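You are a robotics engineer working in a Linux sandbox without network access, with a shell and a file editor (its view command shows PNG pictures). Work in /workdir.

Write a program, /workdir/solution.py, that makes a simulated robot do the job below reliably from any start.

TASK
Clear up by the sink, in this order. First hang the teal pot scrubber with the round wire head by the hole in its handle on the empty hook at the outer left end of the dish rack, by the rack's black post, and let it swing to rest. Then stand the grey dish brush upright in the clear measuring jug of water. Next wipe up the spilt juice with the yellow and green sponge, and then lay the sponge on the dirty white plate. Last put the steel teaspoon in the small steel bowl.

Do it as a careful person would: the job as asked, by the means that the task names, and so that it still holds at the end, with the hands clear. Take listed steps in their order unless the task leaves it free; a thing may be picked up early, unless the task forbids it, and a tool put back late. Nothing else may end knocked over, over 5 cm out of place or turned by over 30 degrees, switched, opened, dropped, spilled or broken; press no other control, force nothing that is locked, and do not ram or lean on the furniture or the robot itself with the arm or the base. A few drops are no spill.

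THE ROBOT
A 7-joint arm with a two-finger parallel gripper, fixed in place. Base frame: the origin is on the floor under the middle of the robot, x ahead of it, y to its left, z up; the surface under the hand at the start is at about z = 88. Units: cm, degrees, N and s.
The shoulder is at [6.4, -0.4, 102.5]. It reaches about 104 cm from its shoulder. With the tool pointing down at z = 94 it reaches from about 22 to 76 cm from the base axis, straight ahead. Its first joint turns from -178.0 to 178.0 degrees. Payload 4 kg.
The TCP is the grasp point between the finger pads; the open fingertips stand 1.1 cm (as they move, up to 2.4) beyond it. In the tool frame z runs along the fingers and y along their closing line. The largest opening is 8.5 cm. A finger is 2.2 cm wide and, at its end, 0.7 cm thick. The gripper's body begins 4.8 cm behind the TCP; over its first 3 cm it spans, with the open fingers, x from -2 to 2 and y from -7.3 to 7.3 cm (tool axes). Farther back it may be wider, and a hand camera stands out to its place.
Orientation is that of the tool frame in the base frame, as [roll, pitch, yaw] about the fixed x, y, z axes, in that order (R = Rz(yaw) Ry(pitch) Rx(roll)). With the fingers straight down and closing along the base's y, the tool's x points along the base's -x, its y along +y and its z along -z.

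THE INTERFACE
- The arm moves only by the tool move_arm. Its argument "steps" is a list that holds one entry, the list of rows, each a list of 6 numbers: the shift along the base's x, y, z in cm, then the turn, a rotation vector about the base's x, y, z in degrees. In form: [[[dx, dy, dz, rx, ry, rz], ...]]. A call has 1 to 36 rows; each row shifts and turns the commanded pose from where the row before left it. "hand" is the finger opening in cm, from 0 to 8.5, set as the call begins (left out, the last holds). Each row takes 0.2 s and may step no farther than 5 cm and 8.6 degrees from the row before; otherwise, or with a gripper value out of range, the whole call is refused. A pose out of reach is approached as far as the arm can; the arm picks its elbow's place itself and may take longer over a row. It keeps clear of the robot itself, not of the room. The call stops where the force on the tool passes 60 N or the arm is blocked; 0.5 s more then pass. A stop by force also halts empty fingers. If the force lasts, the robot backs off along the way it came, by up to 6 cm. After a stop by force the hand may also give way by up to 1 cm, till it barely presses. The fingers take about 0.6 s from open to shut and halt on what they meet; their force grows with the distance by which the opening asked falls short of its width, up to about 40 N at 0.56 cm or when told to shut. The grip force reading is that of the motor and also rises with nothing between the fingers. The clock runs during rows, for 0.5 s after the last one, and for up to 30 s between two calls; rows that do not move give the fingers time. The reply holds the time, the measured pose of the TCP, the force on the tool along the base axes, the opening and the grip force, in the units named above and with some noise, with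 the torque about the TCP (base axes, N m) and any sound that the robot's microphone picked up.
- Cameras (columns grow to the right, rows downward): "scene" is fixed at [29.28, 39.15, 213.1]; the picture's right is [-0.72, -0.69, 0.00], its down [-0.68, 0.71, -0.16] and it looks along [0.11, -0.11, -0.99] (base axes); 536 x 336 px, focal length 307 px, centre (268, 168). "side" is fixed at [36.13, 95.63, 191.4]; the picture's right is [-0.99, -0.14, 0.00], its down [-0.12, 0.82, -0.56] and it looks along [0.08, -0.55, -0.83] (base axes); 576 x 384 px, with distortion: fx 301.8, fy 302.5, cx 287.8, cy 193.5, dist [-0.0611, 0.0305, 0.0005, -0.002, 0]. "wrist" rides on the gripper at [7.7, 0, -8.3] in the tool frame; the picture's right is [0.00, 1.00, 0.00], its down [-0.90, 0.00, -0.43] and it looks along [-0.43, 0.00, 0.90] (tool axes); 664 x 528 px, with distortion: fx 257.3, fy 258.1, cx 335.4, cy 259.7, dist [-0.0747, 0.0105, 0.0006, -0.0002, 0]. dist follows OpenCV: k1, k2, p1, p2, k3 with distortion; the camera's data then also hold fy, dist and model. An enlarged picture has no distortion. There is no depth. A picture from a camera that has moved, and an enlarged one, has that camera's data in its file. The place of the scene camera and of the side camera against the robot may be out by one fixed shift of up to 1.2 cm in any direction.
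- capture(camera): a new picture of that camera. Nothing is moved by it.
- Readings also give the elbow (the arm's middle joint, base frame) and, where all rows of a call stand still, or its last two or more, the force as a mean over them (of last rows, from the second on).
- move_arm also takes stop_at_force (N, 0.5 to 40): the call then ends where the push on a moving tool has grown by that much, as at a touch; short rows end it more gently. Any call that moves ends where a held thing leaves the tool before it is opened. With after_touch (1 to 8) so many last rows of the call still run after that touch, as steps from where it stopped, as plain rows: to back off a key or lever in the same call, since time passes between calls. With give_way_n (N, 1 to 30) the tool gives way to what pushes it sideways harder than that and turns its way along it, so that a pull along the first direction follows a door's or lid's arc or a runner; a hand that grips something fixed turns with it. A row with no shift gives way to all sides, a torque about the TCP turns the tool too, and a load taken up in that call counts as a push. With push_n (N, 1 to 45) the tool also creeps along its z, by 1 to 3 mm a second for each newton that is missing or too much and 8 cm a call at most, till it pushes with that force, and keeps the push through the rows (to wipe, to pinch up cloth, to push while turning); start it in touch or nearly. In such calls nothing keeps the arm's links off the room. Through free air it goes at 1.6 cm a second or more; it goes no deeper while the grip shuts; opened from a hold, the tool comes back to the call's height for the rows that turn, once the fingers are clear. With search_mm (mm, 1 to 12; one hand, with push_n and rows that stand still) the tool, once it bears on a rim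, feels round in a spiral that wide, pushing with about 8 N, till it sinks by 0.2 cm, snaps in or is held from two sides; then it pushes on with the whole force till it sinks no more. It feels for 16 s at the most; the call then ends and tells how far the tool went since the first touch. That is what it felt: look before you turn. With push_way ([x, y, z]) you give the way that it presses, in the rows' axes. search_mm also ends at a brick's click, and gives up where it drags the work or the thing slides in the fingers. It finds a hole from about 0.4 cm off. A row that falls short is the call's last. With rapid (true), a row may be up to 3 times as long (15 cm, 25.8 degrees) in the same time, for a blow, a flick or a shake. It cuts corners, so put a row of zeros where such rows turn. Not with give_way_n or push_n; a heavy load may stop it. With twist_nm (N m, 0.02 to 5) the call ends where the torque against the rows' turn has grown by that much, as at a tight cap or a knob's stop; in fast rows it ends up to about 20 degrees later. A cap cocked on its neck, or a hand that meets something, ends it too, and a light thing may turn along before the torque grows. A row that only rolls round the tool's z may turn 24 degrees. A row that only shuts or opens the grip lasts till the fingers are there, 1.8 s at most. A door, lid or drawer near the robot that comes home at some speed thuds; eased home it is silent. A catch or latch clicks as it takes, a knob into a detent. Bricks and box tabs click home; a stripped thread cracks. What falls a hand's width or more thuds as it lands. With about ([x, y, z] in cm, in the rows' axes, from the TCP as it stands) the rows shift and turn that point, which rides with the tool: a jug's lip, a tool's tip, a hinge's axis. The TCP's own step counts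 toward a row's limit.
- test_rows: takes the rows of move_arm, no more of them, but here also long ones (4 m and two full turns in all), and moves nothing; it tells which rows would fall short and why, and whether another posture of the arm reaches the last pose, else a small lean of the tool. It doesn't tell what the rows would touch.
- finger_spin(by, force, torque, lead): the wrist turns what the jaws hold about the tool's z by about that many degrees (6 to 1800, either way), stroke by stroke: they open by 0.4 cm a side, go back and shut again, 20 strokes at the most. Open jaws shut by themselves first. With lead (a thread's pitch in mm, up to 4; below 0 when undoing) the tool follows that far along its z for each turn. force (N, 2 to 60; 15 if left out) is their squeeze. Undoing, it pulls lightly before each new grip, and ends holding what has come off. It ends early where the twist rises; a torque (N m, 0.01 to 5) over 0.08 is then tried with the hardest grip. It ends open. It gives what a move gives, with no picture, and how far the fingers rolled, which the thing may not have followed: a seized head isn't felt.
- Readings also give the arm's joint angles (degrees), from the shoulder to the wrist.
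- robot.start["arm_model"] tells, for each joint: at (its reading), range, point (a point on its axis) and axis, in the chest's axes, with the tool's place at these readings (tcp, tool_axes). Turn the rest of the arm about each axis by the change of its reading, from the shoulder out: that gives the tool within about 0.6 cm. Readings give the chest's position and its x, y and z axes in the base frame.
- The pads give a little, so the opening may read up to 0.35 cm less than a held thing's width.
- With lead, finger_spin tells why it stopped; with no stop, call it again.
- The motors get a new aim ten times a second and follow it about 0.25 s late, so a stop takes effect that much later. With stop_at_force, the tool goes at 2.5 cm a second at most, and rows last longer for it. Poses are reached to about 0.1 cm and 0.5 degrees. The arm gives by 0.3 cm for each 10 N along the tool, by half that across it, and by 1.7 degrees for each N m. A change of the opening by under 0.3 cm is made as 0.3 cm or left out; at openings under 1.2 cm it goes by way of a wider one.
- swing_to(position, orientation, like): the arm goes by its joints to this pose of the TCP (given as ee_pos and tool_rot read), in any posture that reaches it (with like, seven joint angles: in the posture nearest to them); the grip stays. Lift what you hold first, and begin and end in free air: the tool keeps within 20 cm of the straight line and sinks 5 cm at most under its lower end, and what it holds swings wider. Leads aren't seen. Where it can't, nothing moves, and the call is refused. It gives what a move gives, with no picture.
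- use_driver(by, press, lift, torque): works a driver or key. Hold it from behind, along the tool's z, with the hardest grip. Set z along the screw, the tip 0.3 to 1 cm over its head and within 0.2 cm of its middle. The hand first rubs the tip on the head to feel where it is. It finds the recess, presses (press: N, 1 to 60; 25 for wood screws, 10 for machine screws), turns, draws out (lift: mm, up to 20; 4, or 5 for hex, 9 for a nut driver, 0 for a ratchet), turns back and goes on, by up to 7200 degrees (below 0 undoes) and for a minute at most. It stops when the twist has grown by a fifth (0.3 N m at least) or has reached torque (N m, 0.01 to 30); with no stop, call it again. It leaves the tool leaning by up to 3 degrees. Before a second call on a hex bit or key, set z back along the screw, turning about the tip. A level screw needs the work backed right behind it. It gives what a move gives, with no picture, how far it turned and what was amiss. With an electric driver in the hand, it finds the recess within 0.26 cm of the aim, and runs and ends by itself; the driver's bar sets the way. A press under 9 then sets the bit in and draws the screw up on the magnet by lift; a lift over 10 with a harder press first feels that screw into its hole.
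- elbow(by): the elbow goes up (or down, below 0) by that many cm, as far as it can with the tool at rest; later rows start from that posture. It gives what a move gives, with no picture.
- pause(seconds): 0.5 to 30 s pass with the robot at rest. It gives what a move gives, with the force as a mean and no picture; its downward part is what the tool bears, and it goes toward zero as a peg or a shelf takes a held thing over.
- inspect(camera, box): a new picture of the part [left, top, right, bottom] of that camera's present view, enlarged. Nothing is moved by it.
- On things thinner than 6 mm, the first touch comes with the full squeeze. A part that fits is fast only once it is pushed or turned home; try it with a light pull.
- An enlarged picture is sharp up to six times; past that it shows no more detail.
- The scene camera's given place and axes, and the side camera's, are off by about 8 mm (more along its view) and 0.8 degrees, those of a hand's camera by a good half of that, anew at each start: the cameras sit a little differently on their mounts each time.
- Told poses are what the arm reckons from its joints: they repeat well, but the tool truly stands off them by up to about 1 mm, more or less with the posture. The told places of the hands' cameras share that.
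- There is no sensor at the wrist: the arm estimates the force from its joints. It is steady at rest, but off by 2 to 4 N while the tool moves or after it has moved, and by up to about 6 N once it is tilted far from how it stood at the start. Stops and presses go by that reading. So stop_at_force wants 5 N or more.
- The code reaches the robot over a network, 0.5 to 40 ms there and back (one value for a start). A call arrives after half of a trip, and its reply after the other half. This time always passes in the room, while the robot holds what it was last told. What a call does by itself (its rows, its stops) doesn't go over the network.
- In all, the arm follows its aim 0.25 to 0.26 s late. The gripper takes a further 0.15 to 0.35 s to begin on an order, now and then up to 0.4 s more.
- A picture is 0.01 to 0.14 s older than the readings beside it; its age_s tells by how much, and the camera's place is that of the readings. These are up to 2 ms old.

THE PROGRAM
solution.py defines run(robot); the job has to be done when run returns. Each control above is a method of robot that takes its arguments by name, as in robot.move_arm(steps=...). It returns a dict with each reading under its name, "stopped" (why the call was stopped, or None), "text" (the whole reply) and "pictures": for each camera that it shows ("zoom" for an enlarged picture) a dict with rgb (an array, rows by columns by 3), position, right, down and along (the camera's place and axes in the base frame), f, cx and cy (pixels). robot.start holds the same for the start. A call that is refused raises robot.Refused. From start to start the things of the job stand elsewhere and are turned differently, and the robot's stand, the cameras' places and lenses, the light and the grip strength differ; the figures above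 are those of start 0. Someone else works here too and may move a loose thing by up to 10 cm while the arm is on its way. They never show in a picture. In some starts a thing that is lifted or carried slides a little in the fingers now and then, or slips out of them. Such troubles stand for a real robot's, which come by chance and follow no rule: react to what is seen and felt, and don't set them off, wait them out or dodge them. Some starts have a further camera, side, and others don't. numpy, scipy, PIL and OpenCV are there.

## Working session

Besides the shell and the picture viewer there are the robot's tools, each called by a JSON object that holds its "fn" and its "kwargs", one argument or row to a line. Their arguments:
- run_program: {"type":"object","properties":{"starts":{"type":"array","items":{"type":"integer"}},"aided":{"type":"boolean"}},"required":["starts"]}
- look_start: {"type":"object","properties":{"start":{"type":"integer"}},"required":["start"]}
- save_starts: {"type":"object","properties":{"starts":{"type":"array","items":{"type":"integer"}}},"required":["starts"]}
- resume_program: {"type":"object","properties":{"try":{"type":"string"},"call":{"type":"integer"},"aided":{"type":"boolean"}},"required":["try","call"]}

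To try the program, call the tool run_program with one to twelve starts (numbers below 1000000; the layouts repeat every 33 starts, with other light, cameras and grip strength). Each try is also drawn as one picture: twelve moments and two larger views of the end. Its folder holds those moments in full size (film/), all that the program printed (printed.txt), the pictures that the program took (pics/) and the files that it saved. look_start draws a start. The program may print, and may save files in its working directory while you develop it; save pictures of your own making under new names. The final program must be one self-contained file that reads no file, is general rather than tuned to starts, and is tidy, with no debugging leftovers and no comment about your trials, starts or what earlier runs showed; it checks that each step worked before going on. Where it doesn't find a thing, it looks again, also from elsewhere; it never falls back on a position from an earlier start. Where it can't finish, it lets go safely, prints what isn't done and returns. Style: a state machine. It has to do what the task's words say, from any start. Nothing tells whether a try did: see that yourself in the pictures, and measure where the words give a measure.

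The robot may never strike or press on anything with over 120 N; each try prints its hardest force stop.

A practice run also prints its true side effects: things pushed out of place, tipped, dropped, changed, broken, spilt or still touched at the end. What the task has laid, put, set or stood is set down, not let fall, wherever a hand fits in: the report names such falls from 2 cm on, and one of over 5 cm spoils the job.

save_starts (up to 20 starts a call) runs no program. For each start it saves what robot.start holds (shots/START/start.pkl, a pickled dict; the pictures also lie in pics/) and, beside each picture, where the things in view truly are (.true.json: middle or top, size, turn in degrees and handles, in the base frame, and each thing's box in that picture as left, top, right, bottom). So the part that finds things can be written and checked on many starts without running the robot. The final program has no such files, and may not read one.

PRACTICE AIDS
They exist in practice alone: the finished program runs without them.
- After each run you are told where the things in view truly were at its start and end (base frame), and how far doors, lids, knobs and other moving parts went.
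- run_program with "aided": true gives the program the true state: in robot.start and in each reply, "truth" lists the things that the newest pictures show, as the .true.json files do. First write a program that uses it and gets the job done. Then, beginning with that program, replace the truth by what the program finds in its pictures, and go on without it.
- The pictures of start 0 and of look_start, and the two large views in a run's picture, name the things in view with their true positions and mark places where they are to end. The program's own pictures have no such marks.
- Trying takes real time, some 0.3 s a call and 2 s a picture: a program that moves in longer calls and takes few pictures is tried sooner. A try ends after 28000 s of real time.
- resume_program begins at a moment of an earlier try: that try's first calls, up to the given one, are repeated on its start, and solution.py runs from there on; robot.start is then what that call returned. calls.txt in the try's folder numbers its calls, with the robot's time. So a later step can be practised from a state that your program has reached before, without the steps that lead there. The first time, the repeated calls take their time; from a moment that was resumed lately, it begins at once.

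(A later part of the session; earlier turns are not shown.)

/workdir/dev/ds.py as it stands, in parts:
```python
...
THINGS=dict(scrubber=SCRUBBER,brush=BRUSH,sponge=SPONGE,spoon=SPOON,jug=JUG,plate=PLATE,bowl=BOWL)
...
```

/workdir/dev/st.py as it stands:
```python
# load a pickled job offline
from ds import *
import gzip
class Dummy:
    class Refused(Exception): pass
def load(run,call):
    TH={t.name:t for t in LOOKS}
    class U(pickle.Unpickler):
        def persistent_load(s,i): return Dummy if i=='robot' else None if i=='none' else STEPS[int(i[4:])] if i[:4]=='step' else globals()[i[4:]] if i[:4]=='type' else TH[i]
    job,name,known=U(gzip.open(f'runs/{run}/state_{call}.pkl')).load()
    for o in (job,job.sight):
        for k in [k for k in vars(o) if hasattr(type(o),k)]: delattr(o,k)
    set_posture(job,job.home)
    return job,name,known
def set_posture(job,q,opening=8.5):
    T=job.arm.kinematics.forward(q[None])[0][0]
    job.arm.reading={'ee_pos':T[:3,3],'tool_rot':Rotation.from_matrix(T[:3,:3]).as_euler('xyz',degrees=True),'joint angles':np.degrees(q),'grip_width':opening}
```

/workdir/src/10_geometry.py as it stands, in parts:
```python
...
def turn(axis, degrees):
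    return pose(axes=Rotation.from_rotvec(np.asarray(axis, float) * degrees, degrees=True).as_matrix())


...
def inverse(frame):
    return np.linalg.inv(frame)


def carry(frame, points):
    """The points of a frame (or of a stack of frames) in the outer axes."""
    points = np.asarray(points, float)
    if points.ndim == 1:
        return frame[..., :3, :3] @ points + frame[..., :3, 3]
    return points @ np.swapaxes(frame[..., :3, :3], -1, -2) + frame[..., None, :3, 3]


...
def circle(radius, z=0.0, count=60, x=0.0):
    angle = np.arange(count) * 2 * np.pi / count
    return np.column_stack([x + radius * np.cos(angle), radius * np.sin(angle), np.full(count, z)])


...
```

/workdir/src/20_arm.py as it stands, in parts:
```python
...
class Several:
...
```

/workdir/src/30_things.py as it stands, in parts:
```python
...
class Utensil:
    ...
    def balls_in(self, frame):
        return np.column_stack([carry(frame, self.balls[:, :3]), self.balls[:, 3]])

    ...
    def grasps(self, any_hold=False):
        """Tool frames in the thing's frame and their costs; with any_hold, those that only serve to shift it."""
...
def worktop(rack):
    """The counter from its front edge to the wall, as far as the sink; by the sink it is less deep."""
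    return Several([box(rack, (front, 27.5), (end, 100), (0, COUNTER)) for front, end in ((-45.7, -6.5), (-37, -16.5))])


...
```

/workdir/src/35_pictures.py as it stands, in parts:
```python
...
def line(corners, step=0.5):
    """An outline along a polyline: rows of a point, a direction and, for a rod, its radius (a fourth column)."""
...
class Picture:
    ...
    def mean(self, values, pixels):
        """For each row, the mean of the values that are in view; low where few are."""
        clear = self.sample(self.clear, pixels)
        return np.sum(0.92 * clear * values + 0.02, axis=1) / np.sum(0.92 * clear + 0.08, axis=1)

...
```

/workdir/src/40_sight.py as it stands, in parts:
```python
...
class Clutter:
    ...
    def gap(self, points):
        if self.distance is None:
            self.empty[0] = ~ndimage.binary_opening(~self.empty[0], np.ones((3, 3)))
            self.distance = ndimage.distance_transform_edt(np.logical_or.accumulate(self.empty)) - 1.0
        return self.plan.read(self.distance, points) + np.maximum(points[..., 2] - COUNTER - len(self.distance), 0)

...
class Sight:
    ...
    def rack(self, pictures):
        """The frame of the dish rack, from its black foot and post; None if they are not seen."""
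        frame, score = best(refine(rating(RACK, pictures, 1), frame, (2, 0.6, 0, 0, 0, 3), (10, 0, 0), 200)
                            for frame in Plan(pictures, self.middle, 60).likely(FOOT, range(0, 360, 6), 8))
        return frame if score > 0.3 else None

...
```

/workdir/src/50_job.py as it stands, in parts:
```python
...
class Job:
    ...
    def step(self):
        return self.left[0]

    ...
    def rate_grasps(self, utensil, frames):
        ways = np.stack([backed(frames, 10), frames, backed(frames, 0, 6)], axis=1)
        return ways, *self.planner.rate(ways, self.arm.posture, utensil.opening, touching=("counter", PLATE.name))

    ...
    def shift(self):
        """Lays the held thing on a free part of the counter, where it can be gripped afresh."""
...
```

View /workdir/view/a.png

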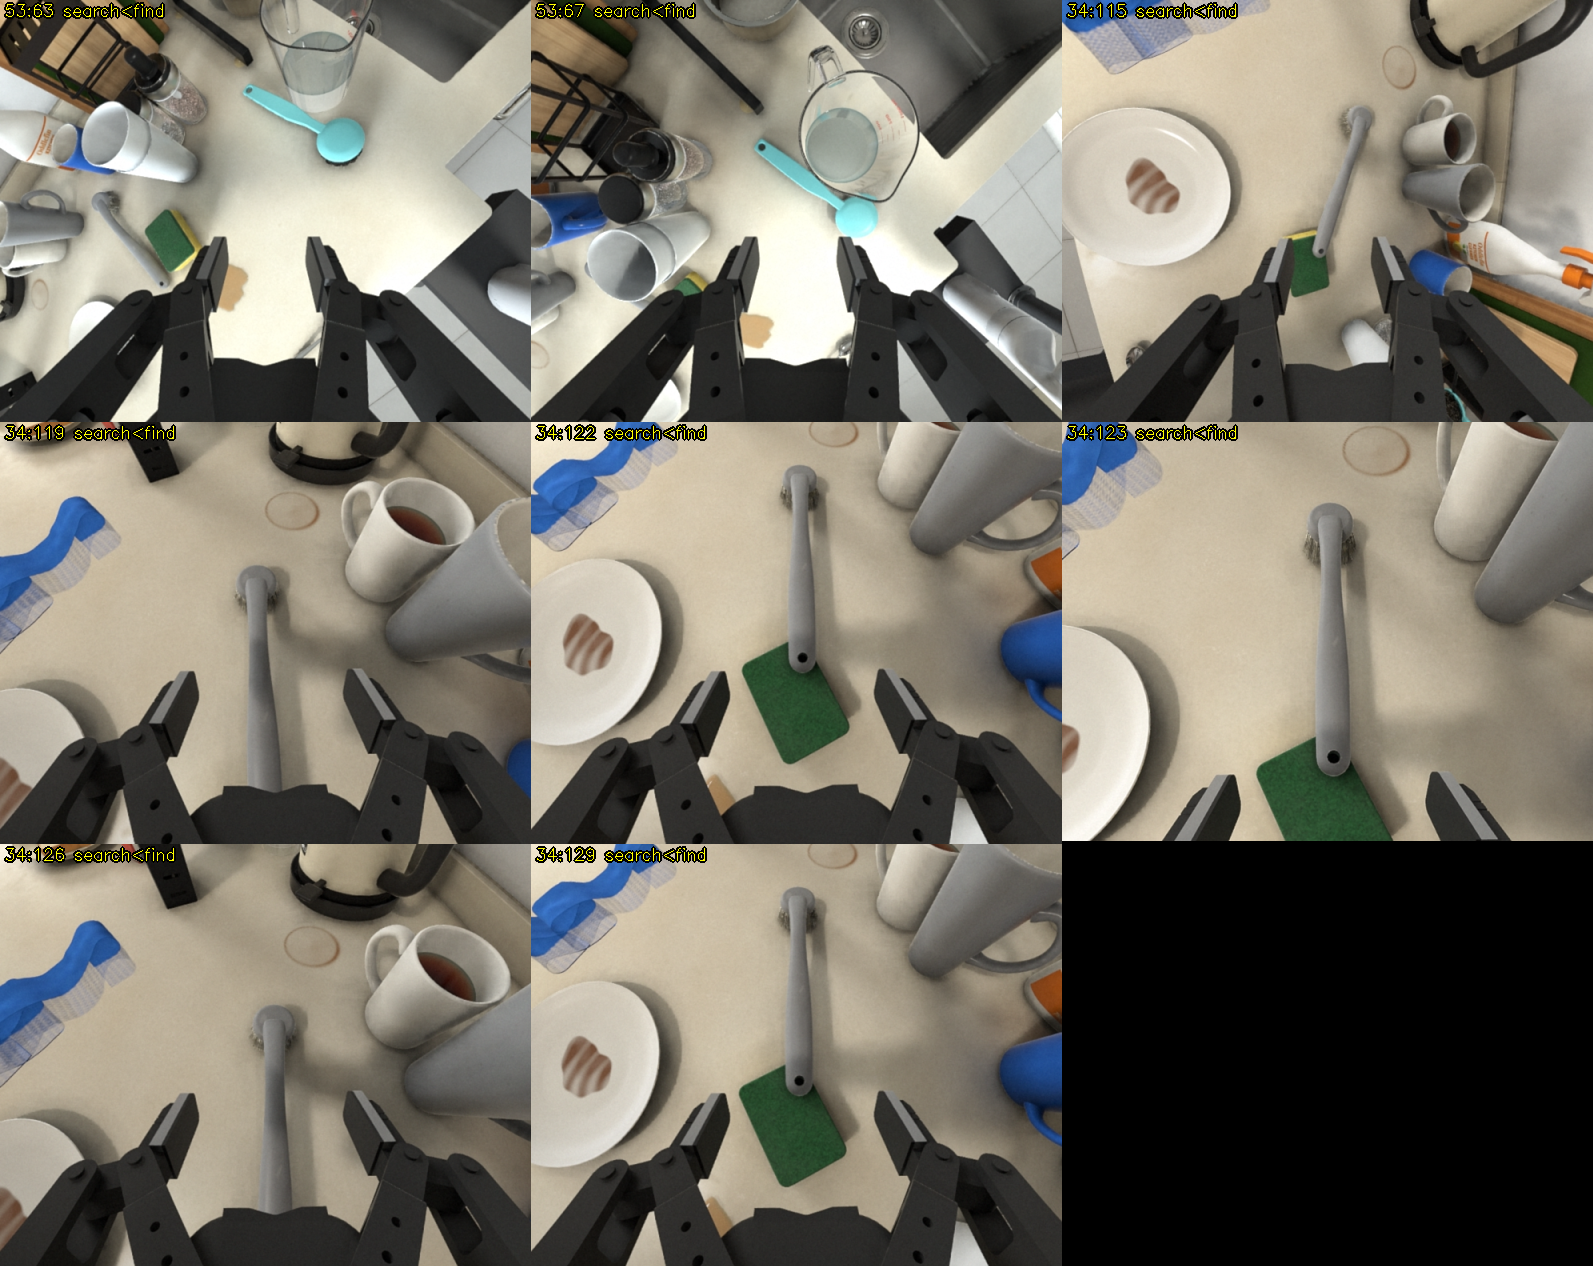

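```bash
cd /workdir/dev; export OMP_NUM_THREADS=1 OPENBLAS_NUM_THREADS=1; cat > t42.py <<'EOF'
# how many random landings can be gripped at all
from st import *
rng=np.random.default_rng(1); ims=[]
runs=['030_start25','030_start63','030_start45','032_start34','032_start53','028_start22']
def landings(job,u,n):
    obs=Several([o for k,o in job.planner.obstacles.items() if k not in('counter',u.name,'plate')]); W=worktop(job.rack)
    while n:
        F=job.rack@shift(rng.uniform(-44,8),rng.uniform(-15,58))@turn(Z,rng.uniform(0,360))@shift(-u.balls[:,0].mean())
        b=u.balls_in(F)
        if (obs.gap(b[:,:3])-b[:,3]*.8).min()>-.3 and np.mean(W.gap(b[:,:3]*(1,1,0)+(0,0,88))==0)>.8: n-=1; yield F
def jobs(u):
    for run in runs:
        for c in sorted(int(f.split('_')[-1][:-4]) for f in glob.glob(f'runs/{run}/state_*.pkl')):
            job,name,known=load(run,c)
            if name=='pick' and job.step.utensil is u: job.planner.obstacles.pop(u.name,None); yield run,job; break
if __name__=='__main__':
  for u in [THINGS[a] for a in sys.argv[1:]]:
    im=np.full((800,700,3),255,np.uint8); N=bad=0; t=time.time()
    for run,job in jobs(u):
        g=u.grasps(True)[0]
        for F in landings(job,u,40):
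            ok=np.isfinite(job.rate_grasps(u,F@g)[2]).any(); N+=1; bad+=not ok
            P=carry(inverse(job.rack)@F,u.balls[[0,-1],:3]); P=np.c_[(P[:,0]+55)*8,(75-P[:,1])*8].astype(int)
            cv2.line(im,P[0],P[1],(200,200,200) if ok else (0,0,255),1); cv2.circle(im,P[1],4,(200,200,200) if ok else (0,0,255),-1)
    print(u.name,len(g),N,bad,'%.1fs'%((time.time()-t)/N)); cv2.imwrite('view/%s.png'%u.name.split()[-1],im)
EOF
python t42.py scrubber sponge > /tmp/a.txt 2>&1 & python t42.py brush spoon; wait; cat /tmp/a.txt; python -c "
import cv2,numpy as np
cv2.imwrite('/workdir/view/a.png',cv2.resize(np.hstack([cv2.imread('/workdir/view/%s.png'%n) for n in('scrubber','brush','sponge','teaspoon')]),None,fx=.6,fy=.6,interpolation=cv2.INTER_AREA))"
```

```text
dish brush 462 200 0 0.2s
teaspoon 294 200 6 0.1s
pot scrubber 84 240 7 0.1s
sponge 14 200 21 0.0s
```

View /workdir/view/a.png

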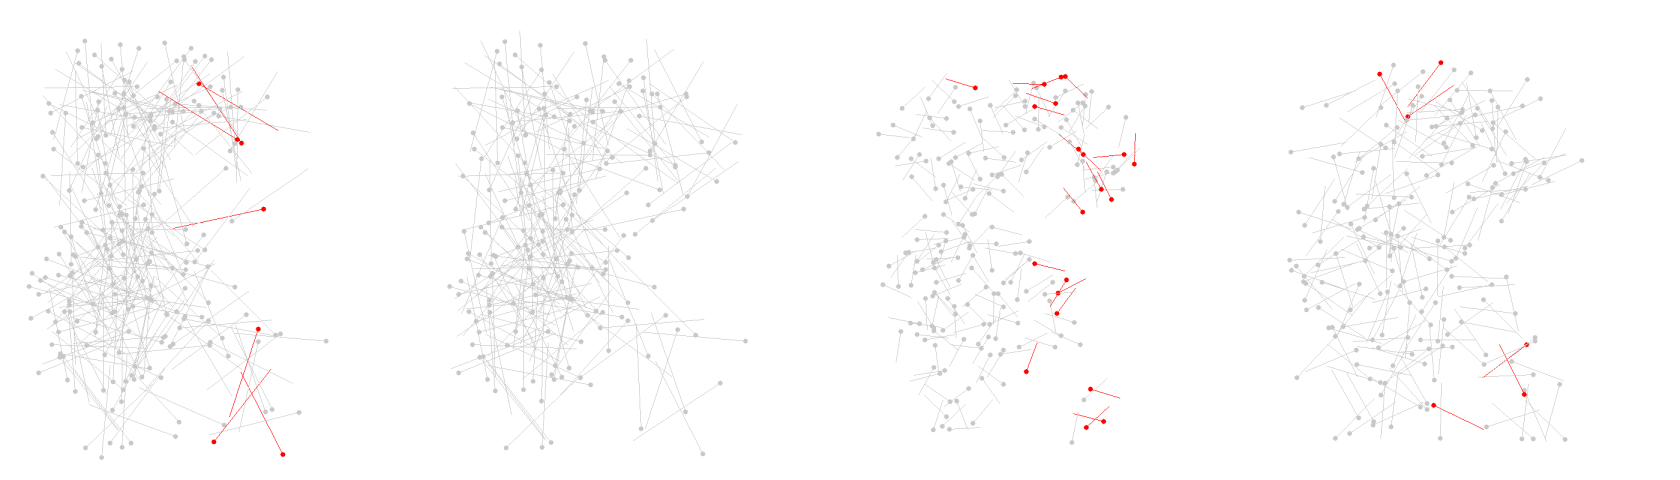

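```bash
cd /workdir; wc -l src/*.py; ls runs | tail -5; cat dev/mk_dev.sh; cat src/10_geometry.py src/20_arm.py
```

```text
  111 src/10_geometry.py
  398 src/20_arm.py
  203 src/30_things.py
  260 src/35_pictures.py
   65 src/38_looks.py
  245 src/40_sight.py
  478 src/50_job.py
 1760 total
030_start58
030_start63
030_start95
032_start34
032_start53
# mk_dev.sh [run call [experiment.py]]
cd /workdir; (cat src/*.py; [ -n "$1" ] && echo "RESUME = ('$1', $2)"; [ -n "$3" ] && cat dev/$3; cat dev/trace_run.py) > solution.py; python -c "import solution"
import itertools
from dataclasses import dataclass, replace
from enum import Enum, auto
from functools import cached_property

import cv2
import numpy as np
from numpy.lib.stride_tricks import sliding_window_view
from scipy import ndimage, optimize
from scipy.spatial.distance import cdist
from scipy.spatial.transform import Rotation

COUNTER = 88.0
X, Y, Z = np.eye(3)


class Trouble(Exception):
    """A step did not work; the state machine decides how to go on."""


# ---------------------------------------------------------------- geometry

def unit(v):
    v = np.asarray(v, float)
    return v / np.maximum(np.linalg.norm(v, axis=-1, keepdims=True), 1e-9)


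def pose(position=(0, 0, 0), axes=np.eye(3)):
    frame = np.eye(4)
    frame[:3, :3], frame[:3, 3] = axes, position
    return frame


def turn(axis, degrees):
    return pose(axes=Rotation.from_rotvec(np.asarray(axis, float) * degrees, degrees=True).as_matrix())


def shift(x=0.0, y=0.0, z=0.0):
    return pose((x, y, z))


def inverse(frame):
    return np.linalg.inv(frame)


def carry(frame, points):
    """The points of a frame (or of a stack of frames) in the outer axes."""
    points = np.asarray(points, float)
    if points.ndim == 1:
        return frame[..., :3, :3] @ points + frame[..., :3, 3]
    return points @ np.swapaxes(frame[..., :3, :3], -1, -2) + frame[..., None, :3, 3]


def heading(v):
    return float(np.degrees(np.arctan2(v[1], v[0])))


def wrap(degrees):
    return (degrees + 180) % 360 - 180


def between(a, b, share):
    """The frame so far along the straight way from a to b."""
    swing = Rotation.from_matrix(b[:3, :3] @ a[:3, :3].T).as_rotvec()
    return pose(a[:3, 3] + share * (b[:3, 3] - a[:3, 3]),
                Rotation.from_rotvec(share * swing).as_matrix() @ a[:3, :3])


def apart(a, b):
    """Distance (cm) and angle (degrees) between two frames."""
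    angle = Rotation.from_matrix(b[:3, :3] @ a[:3, :3].T).magnitude()
    return float(np.linalg.norm(b[:3, 3] - a[:3, 3])), float(np.degrees(angle))


def along(corners, step, weights=1.0):
    """The corners of a polyline, with points between them at most a step apart."""
    corners = np.asarray(corners, float)
    pieces = [np.linspace(a, b, int(np.linalg.norm((b - a) * weights) / step) + 1, endpoint=False)
              for a, b in zip(corners, corners[1:])]
    return np.vstack([*pieces, corners[-1]])


def circle(radius, z=0.0, count=60, x=0.0):
    angle = np.arange(count) * 2 * np.pi / count
    return np.column_stack([x + radius * np.cos(angle), radius * np.sin(angle), np.full(count, z)])


def lattice(*ranges):
    return np.array(list(itertools.product(*ranges)), float)


def moves(rows):
    """A stack of frames from rows of a shift and a rotation vector."""
    frames = np.tile(np.eye(4), (len(rows), 1, 1))
    frames[:, :3, 3], frames[:, :3, :3] = rows[:, :3], Rotation.from_rotvec(rows[:, 3:], degrees=True).as_matrix()
    return frames


def refine(score, frame, spread, pivot=(0, 0, 0), count=120, rounds=10):
    """The best frame near this one and its score, found by narrowing a cloud of moves about a pivot."""
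    random, middle, scatter = np.random.default_rng(0), np.zeros(6), np.diag(spread)
    best, most = frame, -np.inf
    for _ in range(rounds):
        rows = np.vstack([middle, middle + random.normal(size=(count, len(scatter))) @ scatter])
        frames = frame @ pose(pivot) @ moves(rows) @ inverse(pose(pivot))
        scores = score(frames)
        good = np.argsort(-scores)[:12]
        if scores[good[0]] > most:
            best, most = frames[good[0]], float(scores[good[0]])
        middle, scatter = rows[good].mean(axis=0), (rows[good] - middle) / np.sqrt(len(good))
    return best, most
# ---------------------------------------------------------------- the arm and its surroundings

DOWN = pose(axes=np.diag([1.0, -1.0, -1.0]))
CAMERA = pose((7.7, 0, -8.3), np.column_stack([(0, 1, 0), (-0.9028, 0, -0.4301), (-0.4301, 0, 0.9028)]))
WIDE_OPEN = 8.5
PAD_BALLS = 6
LEVER = np.array([2, 2, 1.5, 1.5, 0.8, 1.0, 0.4])


def fingertip(opening):
    """How far the fingertips stand beyond the TCP at this opening."""
    return min(2.4, np.sqrt(5.715 ** 2 - (opening / 2 - 0.49) ** 2) - 3.2)


def pad_corners(opening):
    return lattice((-1.1, 1.1), (-opening / 2 - 0.7, opening / 2 + 0.7), (fingertip(opening),))


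def hand_balls(opening):
    """Balls (x, y, z, radius) in the tool frame that cover the hand; the pads come first."""
    half, tip = opening / 2, fingertip(opening)
    paired = [(0.5, half + 0.4, tip - 0.7, 0.7), (-0.5, half + 0.4, tip - 0.7, 0.7),
              (0, half + 0.6, tip - 2.4, 1.2), (0, half + 1.5, tip - 4.8, 1.7),
              (0, 4.4 + 0.12 * opening, -6.8, 2.0), (5.3, 2.6, -16, 2.6)]
    single = [(0, 0, -7.5, 3.4), (0, 0, -11.5, 4.2), (0, 0, -16, 4.3), (0, 0, -21, 4.3), (0, 0, -26, 5.5),
              (0, 0, -31, 6.5), (8.2, 0, -9.4, 2.2), (5, 0, -9.5, 1.8)]
    return np.array([(x, side * y, z, r) for x, y, z, r in paired for side in (1, -1)] + single)


class Kinematics:
    """The arm's joints, in radians; every method takes a stack of postures or poses."""

    def __init__(self, start):
        model = start["arm_model"]
        chest = pose(start["chest position"], np.array(start["chest axes"]).T)
        self.zero = np.radians(model["at"])
        self.low, self.high = (np.radians(model["range"]) + np.radians([5, -5])).T
        self.points = carry(chest, model["point"])
        self.axes = unit(np.array(model["axis"]) @ chest[:3, :3].T)
        self.tool = tool_pose(start)
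        self.shoulder = self.points[1]
        self.upper, self.fore, self.hand = np.linalg.norm(
            np.diff([*self.points[[1, 3, 5]], self.tool[:3, 3]], axis=0), axis=1)

    def forward(self, postures):
        """The tool's frames, and a point and the axis of each joint."""
        count = len(postures)
        moved = np.tile(np.eye(4), (count, 1, 1))
        points, axes = np.empty((2, count, 7, 3))
        for joint, (point, axis) in enumerate(zip(self.points, self.axes)):
            points[:, joint], axes[:, joint] = carry(moved, point), moved[:, :3, :3] @ axis
            angle = (postures[:, joint] - self.zero[joint])[:, None, None]
            cross = np.cross(np.eye(3), axis)
            step = np.tile(np.eye(4), (count, 1, 1))
            step[:, :3, :3] += np.sin(angle) * cross + (1 - np.cos(angle)) * (cross @ cross)
            step[:, :3, 3] = point - step[:, :3, :3] @ point
            moved = moved @ step
        return moved @ self.tool, points, axes

    def track(self, frames, postures, rounds=25):
        """The postures near the given ones that reach the frames, and which of them do."""
        for _ in range(rounds):
            tools, points, axes = self.forward(postures)
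            swing = Rotation.from_matrix(frames[:, :3, :3] @ np.swapaxes(tools[:, :3, :3], 1, 2)).as_rotvec()
            miss = np.hstack([(frames[:, :3, 3] - tools[:, :3, 3]) / 30, swing])
            reached = np.abs(miss).max(axis=1) < 2e-3
            if reached.all():
                break
            rates = np.concatenate([np.cross(axes, tools[:, None, :3, 3] - points) / 30, axes], axis=2)
            pull = np.linalg.solve(np.swapaxes(rates, 1, 2) @ rates + 1e-3 * np.eye(6), miss[..., None])
            step = (rates @ pull)[..., 0]
            step /= np.maximum(1, np.abs(step).max(axis=1, keepdims=True) / 0.3)
            postures = np.clip(postures + step, self.low, self.high)
        return postures, reached

    def solve(self, frames, bend):
        """Postures with the elbow up and the wrist bent to the given side (1 or -1)."""
        reach = frames[:, :3, 3] - self.hand * frames[:, :3, 2] - self.shoulder
        span = np.clip(np.linalg.norm(reach, axis=1), 25, self.upper + self.fore - 0.2)
        postures = np.zeros((len(frames), 7))
        postures[:, 0] = np.arctan2(reach[:, 1], reach[:, 0])
        postures[:, 1] = (np.arctan2(np.hypot(reach[:, 0], reach[:, 1]), reach[:, 2])
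                          - np.arccos((self.upper ** 2 + span ** 2 - self.fore ** 2) / (2 * self.upper * span)))
        postures[:, 3] = np.arccos((span ** 2 - self.upper ** 2 - self.fore ** 2) / (2 * self.upper * self.fore))

        def angle(axis, a, b):
            return np.arctan2(np.sum(axis * np.cross(a, b), axis=1), np.sum(a * b, axis=1))

        tools, _, axes = self.forward(postures)
        hinge = bend * unit(np.cross(tools[:, :3, 2], frames[:, :3, 2]))
        postures[:, 4] = angle(axes[:, 4], axes[:, 5], hinge)
        postures[:, 5] = angle(hinge, tools[:, :3, 2], frames[:, :3, 2])
        tools, _, axes = self.forward(postures)
        postures[:, 6] = angle(axes[:, 6], tools[:, :3, 0], frames[:, :3, 0])
        return self.track(frames, np.clip(postures, self.low, self.high))


def beyond(a, b):
    """The distance from a corner's inside, given the distances beyond its two faces."""
    return np.sqrt(np.maximum(a, 0) ** 2 + np.maximum(b, 0) ** 2)


@dataclass
class Block:
    """An upright prism with rounded corners, or only its wall."""
    frame: np.ndarray
    half: tuple
    radius: float
    bottom: float
    top: float
    hollow: bool = False

    def gap(self, points):
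        (cos, sin), x, y = self.frame[:2, 0], points[..., 0] - self.frame[0, 3], points[..., 1] - self.frame[1, 3]
        side = beyond(np.abs(cos * x + sin * y) - self.half[0], np.abs(cos * y - sin * x) - self.half[1]) - self.radius
        if self.hollow:
            side = np.abs(side)
        return beyond(side, np.maximum(self.bottom - points[..., 2], points[..., 2] - self.top))


def box(frame, xs, ys, zs):
    middle = frame @ shift(np.mean(xs), np.mean(ys))
    return Block(middle, (np.ptp(xs) / 2, np.ptp(ys) / 2), 0.0, *zs)


@dataclass
class Balls:
    balls: np.ndarray

    def gap(self, points):
        gaps = cdist(self.balls[:, :3], points.reshape(-1, 3)) - self.balls[:, 3:]
        return gaps.min(axis=0).reshape(points.shape[:-1])


@dataclass
class Several:
    parts: tuple

    def gap(self, points):
        return np.min([part.gap(points) for part in self.parts], axis=0)


class Planner:
    """Finds postures and paths that keep the arm, and what it holds, off the obstacles."""

    def __init__(self, kinematics):
        self.kinematics = kinematics
        self.obstacles = {"counter": box(pose(), (-300, 300), (-300, 300), (0, COUNTER)),
                          "mast": Block(shift(-3, 18), (0, 0), 3.0, 0, 150),
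                          "mast head": Block(shift(0, 17), (5, 5), 2.0, 150, 160)}
        self.random = np.random.default_rng(0)
        self.risk = None

    def clearance(self, postures, opening, load=(), touching=()):
        """The least gap of each posture. Pads and load may come up to what is named in touching."""
        tools, joints, _ = self.kinematics.forward(postures)
        balls = np.vstack([np.reshape(load, (-1, 4)), hand_balls(opening)])
        points = carry(tools, balls[:, :3])
        shoulder, elbow, wrist = joints[:, 1:2], joints[:, 3:4], joints[:, 5:6]
        share = np.clip(np.sum((points - shoulder) * (elbow - shoulder), axis=2) / self.kinematics.upper ** 2, 0, 1)
        own = np.linalg.norm(points - shoulder - share[..., None] * (elbow - shoulder), axis=2) - 6.5
        column = Block(pose(self.kinematics.points[0]), (0, 0), 6.0, 0, self.kinematics.shoulder[2])
        least = (np.minimum(own, column.gap(points)) - balls[:, 3]).min(axis=1)
        links = [elbow + t * (wrist - elbow) for t in (0, 0.3, 0.55, 0.8)] + [shoulder + 0.7 * (elbow - shoulder)]
        points = np.concatenate([points, *links], axis=1)
        radii = np.r_[balls[:, 3], 7.5, 5.5, 4.8, 5.5, 6.0]
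        for name, obstacle in self.obstacles.items():
            first = len(load) + PAD_BALLS if name in touching else 0
            least = np.minimum(least, (obstacle.gap(points[:, first:]) - radii[first:]).min(axis=1))
        return least

    def rate(self, ways, near, opening, load=(), touching=()):
        """The first posture and the cost of each way (a row of tool frames); infinite where it is barred."""
        ways = np.asarray(ways)
        firsts, costs = np.zeros((len(ways), 7)), np.full(len(ways), np.inf)
        for bend in (1, -1):
            first, able = self.kinematics.solve(ways[:, 0], bend)
            alive = np.flatnonzero(able)
            postures, gap, cost = first[alive], np.inf, 0.25 * np.abs(first[alive] - near).max(axis=1)
            for step in range(ways.shape[1]):
                if not len(alive):
                    break
                onward, able = self.kinematics.track(ways[alive, step], postures, 12)
                cost += np.maximum(np.abs(onward - postures).max(axis=1) - 0.9, 0) + self.strain(onward) / 2
                gap = np.minimum(gap, self.clearance(onward, opening, load, touching))
                able &= gap > -0.4
                alive, postures, gap, cost = alive[able], onward[able], gap[able], cost[able]
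            cost = cost + 0.15 * np.maximum(3.5 - gap, 0) ** 2
            better = cost < costs[alive]
            firsts[alive[better]], costs[alive[better]] = first[alive[better]], cost[better]
        return firsts, costs

    def strain(self, postures):
        """A cost for nearness to the joints' ends and for an elbow that is swung aside."""
        slack = np.minimum(postures - self.kinematics.low, self.kinematics.high - postures)
        return np.sum(np.maximum(1 - slack / 0.2, 0) ** 2, axis=1) + 0.3 * postures[:, 2] ** 2

    def path(self, start, goal, opening, load):
        """Postures that lead from start to goal with as wide a margin as can be found, and with a load carried low."""
        ends = np.array([start, goal])
        at_ends = self.clearance(ends, opening, load) - 0.4

        def slack(postures):
            """By how much postures keep the margin, which narrows toward a cramped end."""
            away = np.maximum(np.linalg.norm((postures[:, None] - ends) * LEVER, axis=2) - 0.1, 0)
            return self.clearance(postures, opening, load) - np.minimum(margin, (at_ends + margin * away).min(axis=1))

        def advance(a, b):
            """The postures from a toward b, as far as they keep the margin, and whether that is all the way."""
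            postures = np.linspace(a, b, int(np.abs(b - a).max() / 0.04) + 2)[1:]
            good = slack(postures) >= 0
            return postures[np.logical_and.accumulate(good)], good.all()

        def toll(postures):
            risk = self.risk(carry(self.kinematics.forward(postures)[0], load[:, :3])).mean(axis=1)
            return (0.25 + risk) ** 2 + 3 * np.maximum(0.4 - slack(postures), 0) ** 2 + 0.3 * self.strain(postures)

        def routes():
            if len(load):
                yield self.ease(self.by_hub(ends, toll), toll)
            route = ends if advance(start, goal)[1] else self.grow(ends, self.scatter(ends, count // 2), advance)
            if route is not None:
                route = self.shorten(route, advance)
                if len(load):
                    yield self.ease(route, toll)
                yield route

        for margin, count in ((3.0, 200), (2.0, 400), (1.0, 800)):
            for found in routes():
                if slack(along(found, 0.04)).min() > -0.15 * margin:
                    return found[1:]
        raise Trouble("no clear path")

    def by_hub(self, ends, toll):
        """The cheapest of some routes with one corner, at which the tool is already turned as at the end."""
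        first, last = self.kinematics.forward(ends)[0]
        places = between(first, last, 0.4)[:3, 3] + self.random.normal(0, 10, (80, 3))
        hubs = self.kinematics.track(np.array([pose(place, last[:3, :3]) for place in places]),
                                     np.tile(ends[1], (len(places), 1)), 10)[0]
        hubs = np.vstack([hubs, ends.mean(axis=0)])
        legs = np.linspace(hubs[:, None], ends, 8, endpoint=False)
        tolls = np.sqrt(toll(legs.reshape(-1, 7))).reshape(legs.shape[:3]).mean(axis=0)
        best = np.argmin(np.sum(tolls * np.linalg.norm(hubs[:, None] - ends, axis=2), axis=1))
        return [ends[0], hubs[best], ends[1]]

    @staticmethod
    def shorten(route, advance):
        """Cuts the corners of a route, to and fro."""
        for _ in range(4):
            rest, route = along(route, 0.15, LEVER)[::-1], []
            while len(rest) > 1:
                route.append(rest[0])
                rest = rest[next(i for i in range(len(rest) - 1, 0, -1) if i == 1 or advance(rest[0], rest[i])[1]):]
            route.append(rest[0])
        return route

    def ease(self, route, toll):
        """Bends a route so that the toll of its postures, weighed by its steps, comes to the least."""
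        corners = along(route, 0.9)
        if len(corners) < 3:
            return corners
        mix = along(np.eye(len(corners)), 0.2)

        def total(inner):
            corners[1:-1] = inner.reshape(-1, 7)
            postures = mix @ corners
            tolls = toll((postures[:, None] + 0.01 * np.eye(8, 7)).reshape(-1, 7)).reshape(-1, 8)
            here, steps = tolls[:, 7:], np.diff(postures, axis=0, prepend=postures[:1], append=postures[-1:])
            weights = np.convolve(np.sum(steps ** 2, axis=1), (1, 1), "valid")[:, None]
            slopes = weights * (tolls[:, :7] - here) / 0.01
            slopes -= 2 * np.diff(steps * np.convolve(here[:, 0], (1, 1))[:, None], axis=0)
            return np.sum(weights * here), (mix.T @ slopes)[1:-1].ravel()

        limits = list(zip(self.kinematics.low, self.kinematics.high)) * (len(corners) - 2)
        found = optimize.minimize(total, corners[1:-1].flatten(), jac=True, bounds=limits, options={"maxfun": 70})
        corners[1:-1] = found.x.reshape(-1, 7)
        return corners

    def scatter(self, ends, count):
        """Random postures: with the tool drawn back from either end, and between such."""
        tools, random = self.kinematics.forward(ends)[0], self.random
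        frames = [shift(*random.normal(0, 6, 3)) @ backed(tools[i % 2], *random.uniform(0, 20, 2))
                  @ turn(random.normal(size=3), 15) for i in range(count)]
        near = self.kinematics.track(np.array(frames), np.tile(ends, (count // 2, 1)), 10)[0]
        a, b = near[random.integers(count, size=(2, count))]
        spread = random.uniform(0.1, 1, (count, 1)) * (0.7, 0.35, 0.15, 0.6, 0.5, 0.5, 0.6)
        mixed = a + random.random((count, 1)) * (b - a) + random.normal(0, spread)
        return random.permutation(np.vstack([near, np.clip(mixed, self.kinematics.low, self.kinematics.high)]))

    @staticmethod
    def grow(ends, aims, advance):
        """Grows a tree of postures from each end toward the aims, and returns a route once they meet."""
        trees = [[[end]] for end in ends]
        for count, aim in enumerate(aims):
            routes = {}
            for side in (count % 2, 1 - count % 2):
                tips = np.array([route[-1] for route in trees[side]])
                route = trees[side][int(np.argmin(np.linalg.norm((tips - aim) * LEVER, axis=1)))]
                postures, whole = advance(route[-1], aim)
                if not len(postures):
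                    break
                aim = postures[-1 if whole else len(postures) * 2 // 3]
                routes[side] = route + [aim]
                trees[side].append(routes[side])
            else:
                if whole:
                    return routes[0] + routes[1][-2::-1]
        return None


def backed(frames, distance, rise=0.0):
    """Tool frames drawn back along the fingers, and raised."""
    return shift(z=rise) @ frames @ shift(z=-distance)


def tool_pose(reading):
    return pose(reading["ee_pos"], Rotation.from_euler("xyz", reading["tool_rot"], degrees=True).as_matrix())




class Arm:
    """Moves the real arm, keeps its latest readings and knows what it holds."""

    def __init__(self, robot):
        self.robot, self.reading = robot, robot.start
        self.kinematics = Kinematics(robot.start)
        self.planner = Planner(self.kinematics)
        self.held, self.in_hand, self.lost_at = None, pose(), None

    @property
    def tool(self):
        return tool_pose(self.reading)

    @property
    def posture(self):
        return np.radians(self.reading["joint angles"])

    @property
    def opening(self):
        return float(np.clip(self.reading["grip_width"], 0, WIDE_OPEN))

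    @property
    def load(self):
        return self.held.balls_in(self.in_hand) if self.held else ()

    def note(self, reading):
        """Keeps a reply, and tells whether the move was stopped."""
        self.reading = reading
        if self.held and not self.held.is_held(reading):
            name, self.held = self.held.name, None
            self.lost_at = shift(*(self.tool @ self.in_hand)[:2, 3], COUNTER)
            raise Trouble(f"the {name} slipped out of the fingers")
        return bool(reading["stopped"])

    def pause(self, seconds):
        self.note(self.robot.pause(seconds=seconds))

    def fingers(self, opening):
        self.note(self.robot.move_arm(steps=[[[0.0] * 6]], hand=float(opening)))

    def glide(self, *frames, step=2.5, **options):
        """Goes on straight lines through the frames, and tells whether it was stopped on the way."""
        rows, last = [], self.tool
        for frame in frames:
            distance, angle = apart(last, frame)
            count = int(max(distance / step, angle / (2 * step))) + 1
            swing = Rotation.from_matrix(frame[:3, :3] @ last[:3, :3].T).as_rotvec(degrees=True)
            rows += [(np.r_[frame[:3, 3] - last[:3, 3], swing] / count).tolist()] * count
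            last = frame
        return any(self.note(self.robot.move_arm(steps=[rows[first:first + 36]], **options))
                   for first in range(0, len(rows), 36))

    def go(self, *frames, **options):
        """Glides where nothing is to be touched."""
        if self.glide(*frames, **options):
            raise Trouble(f"the arm was stopped: {self.reading['stopped']}")
        if apart(self.tool, frames[-1])[0] > 1.0:
            raise Trouble("the arm fell short of its goal")

    def travel(self, goal):
        """Goes to a posture by a path that clears all known obstacles."""
        for corner in self.planner.path(self.posture, goal, self.opening, self.load):
            start = self.posture
            pieces = int(np.abs(corner - start).max() / np.radians(45)) + 1
            for posture in np.linspace(start, corner, pieces + 1)[1:]:
                self.swing(posture)

    def swing(self, posture):
        frames = self.kinematics.forward(np.linspace(self.posture, posture, 7)[1:])[0]
        try:
            stopped = self.note(self.robot.swing_to(
                position=frames[-1, :3, 3].tolist(), like=np.degrees(posture).tolist(),
                orientation=Rotation.from_matrix(frames[-1, :3, :3]).as_euler("xyz", degrees=True).tolist()))
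        except self.robot.Refused:
            stopped = self.glide(*frames)
        if stopped:
            raise Trouble(f"the arm was stopped: {self.reading['stopped']}")
```

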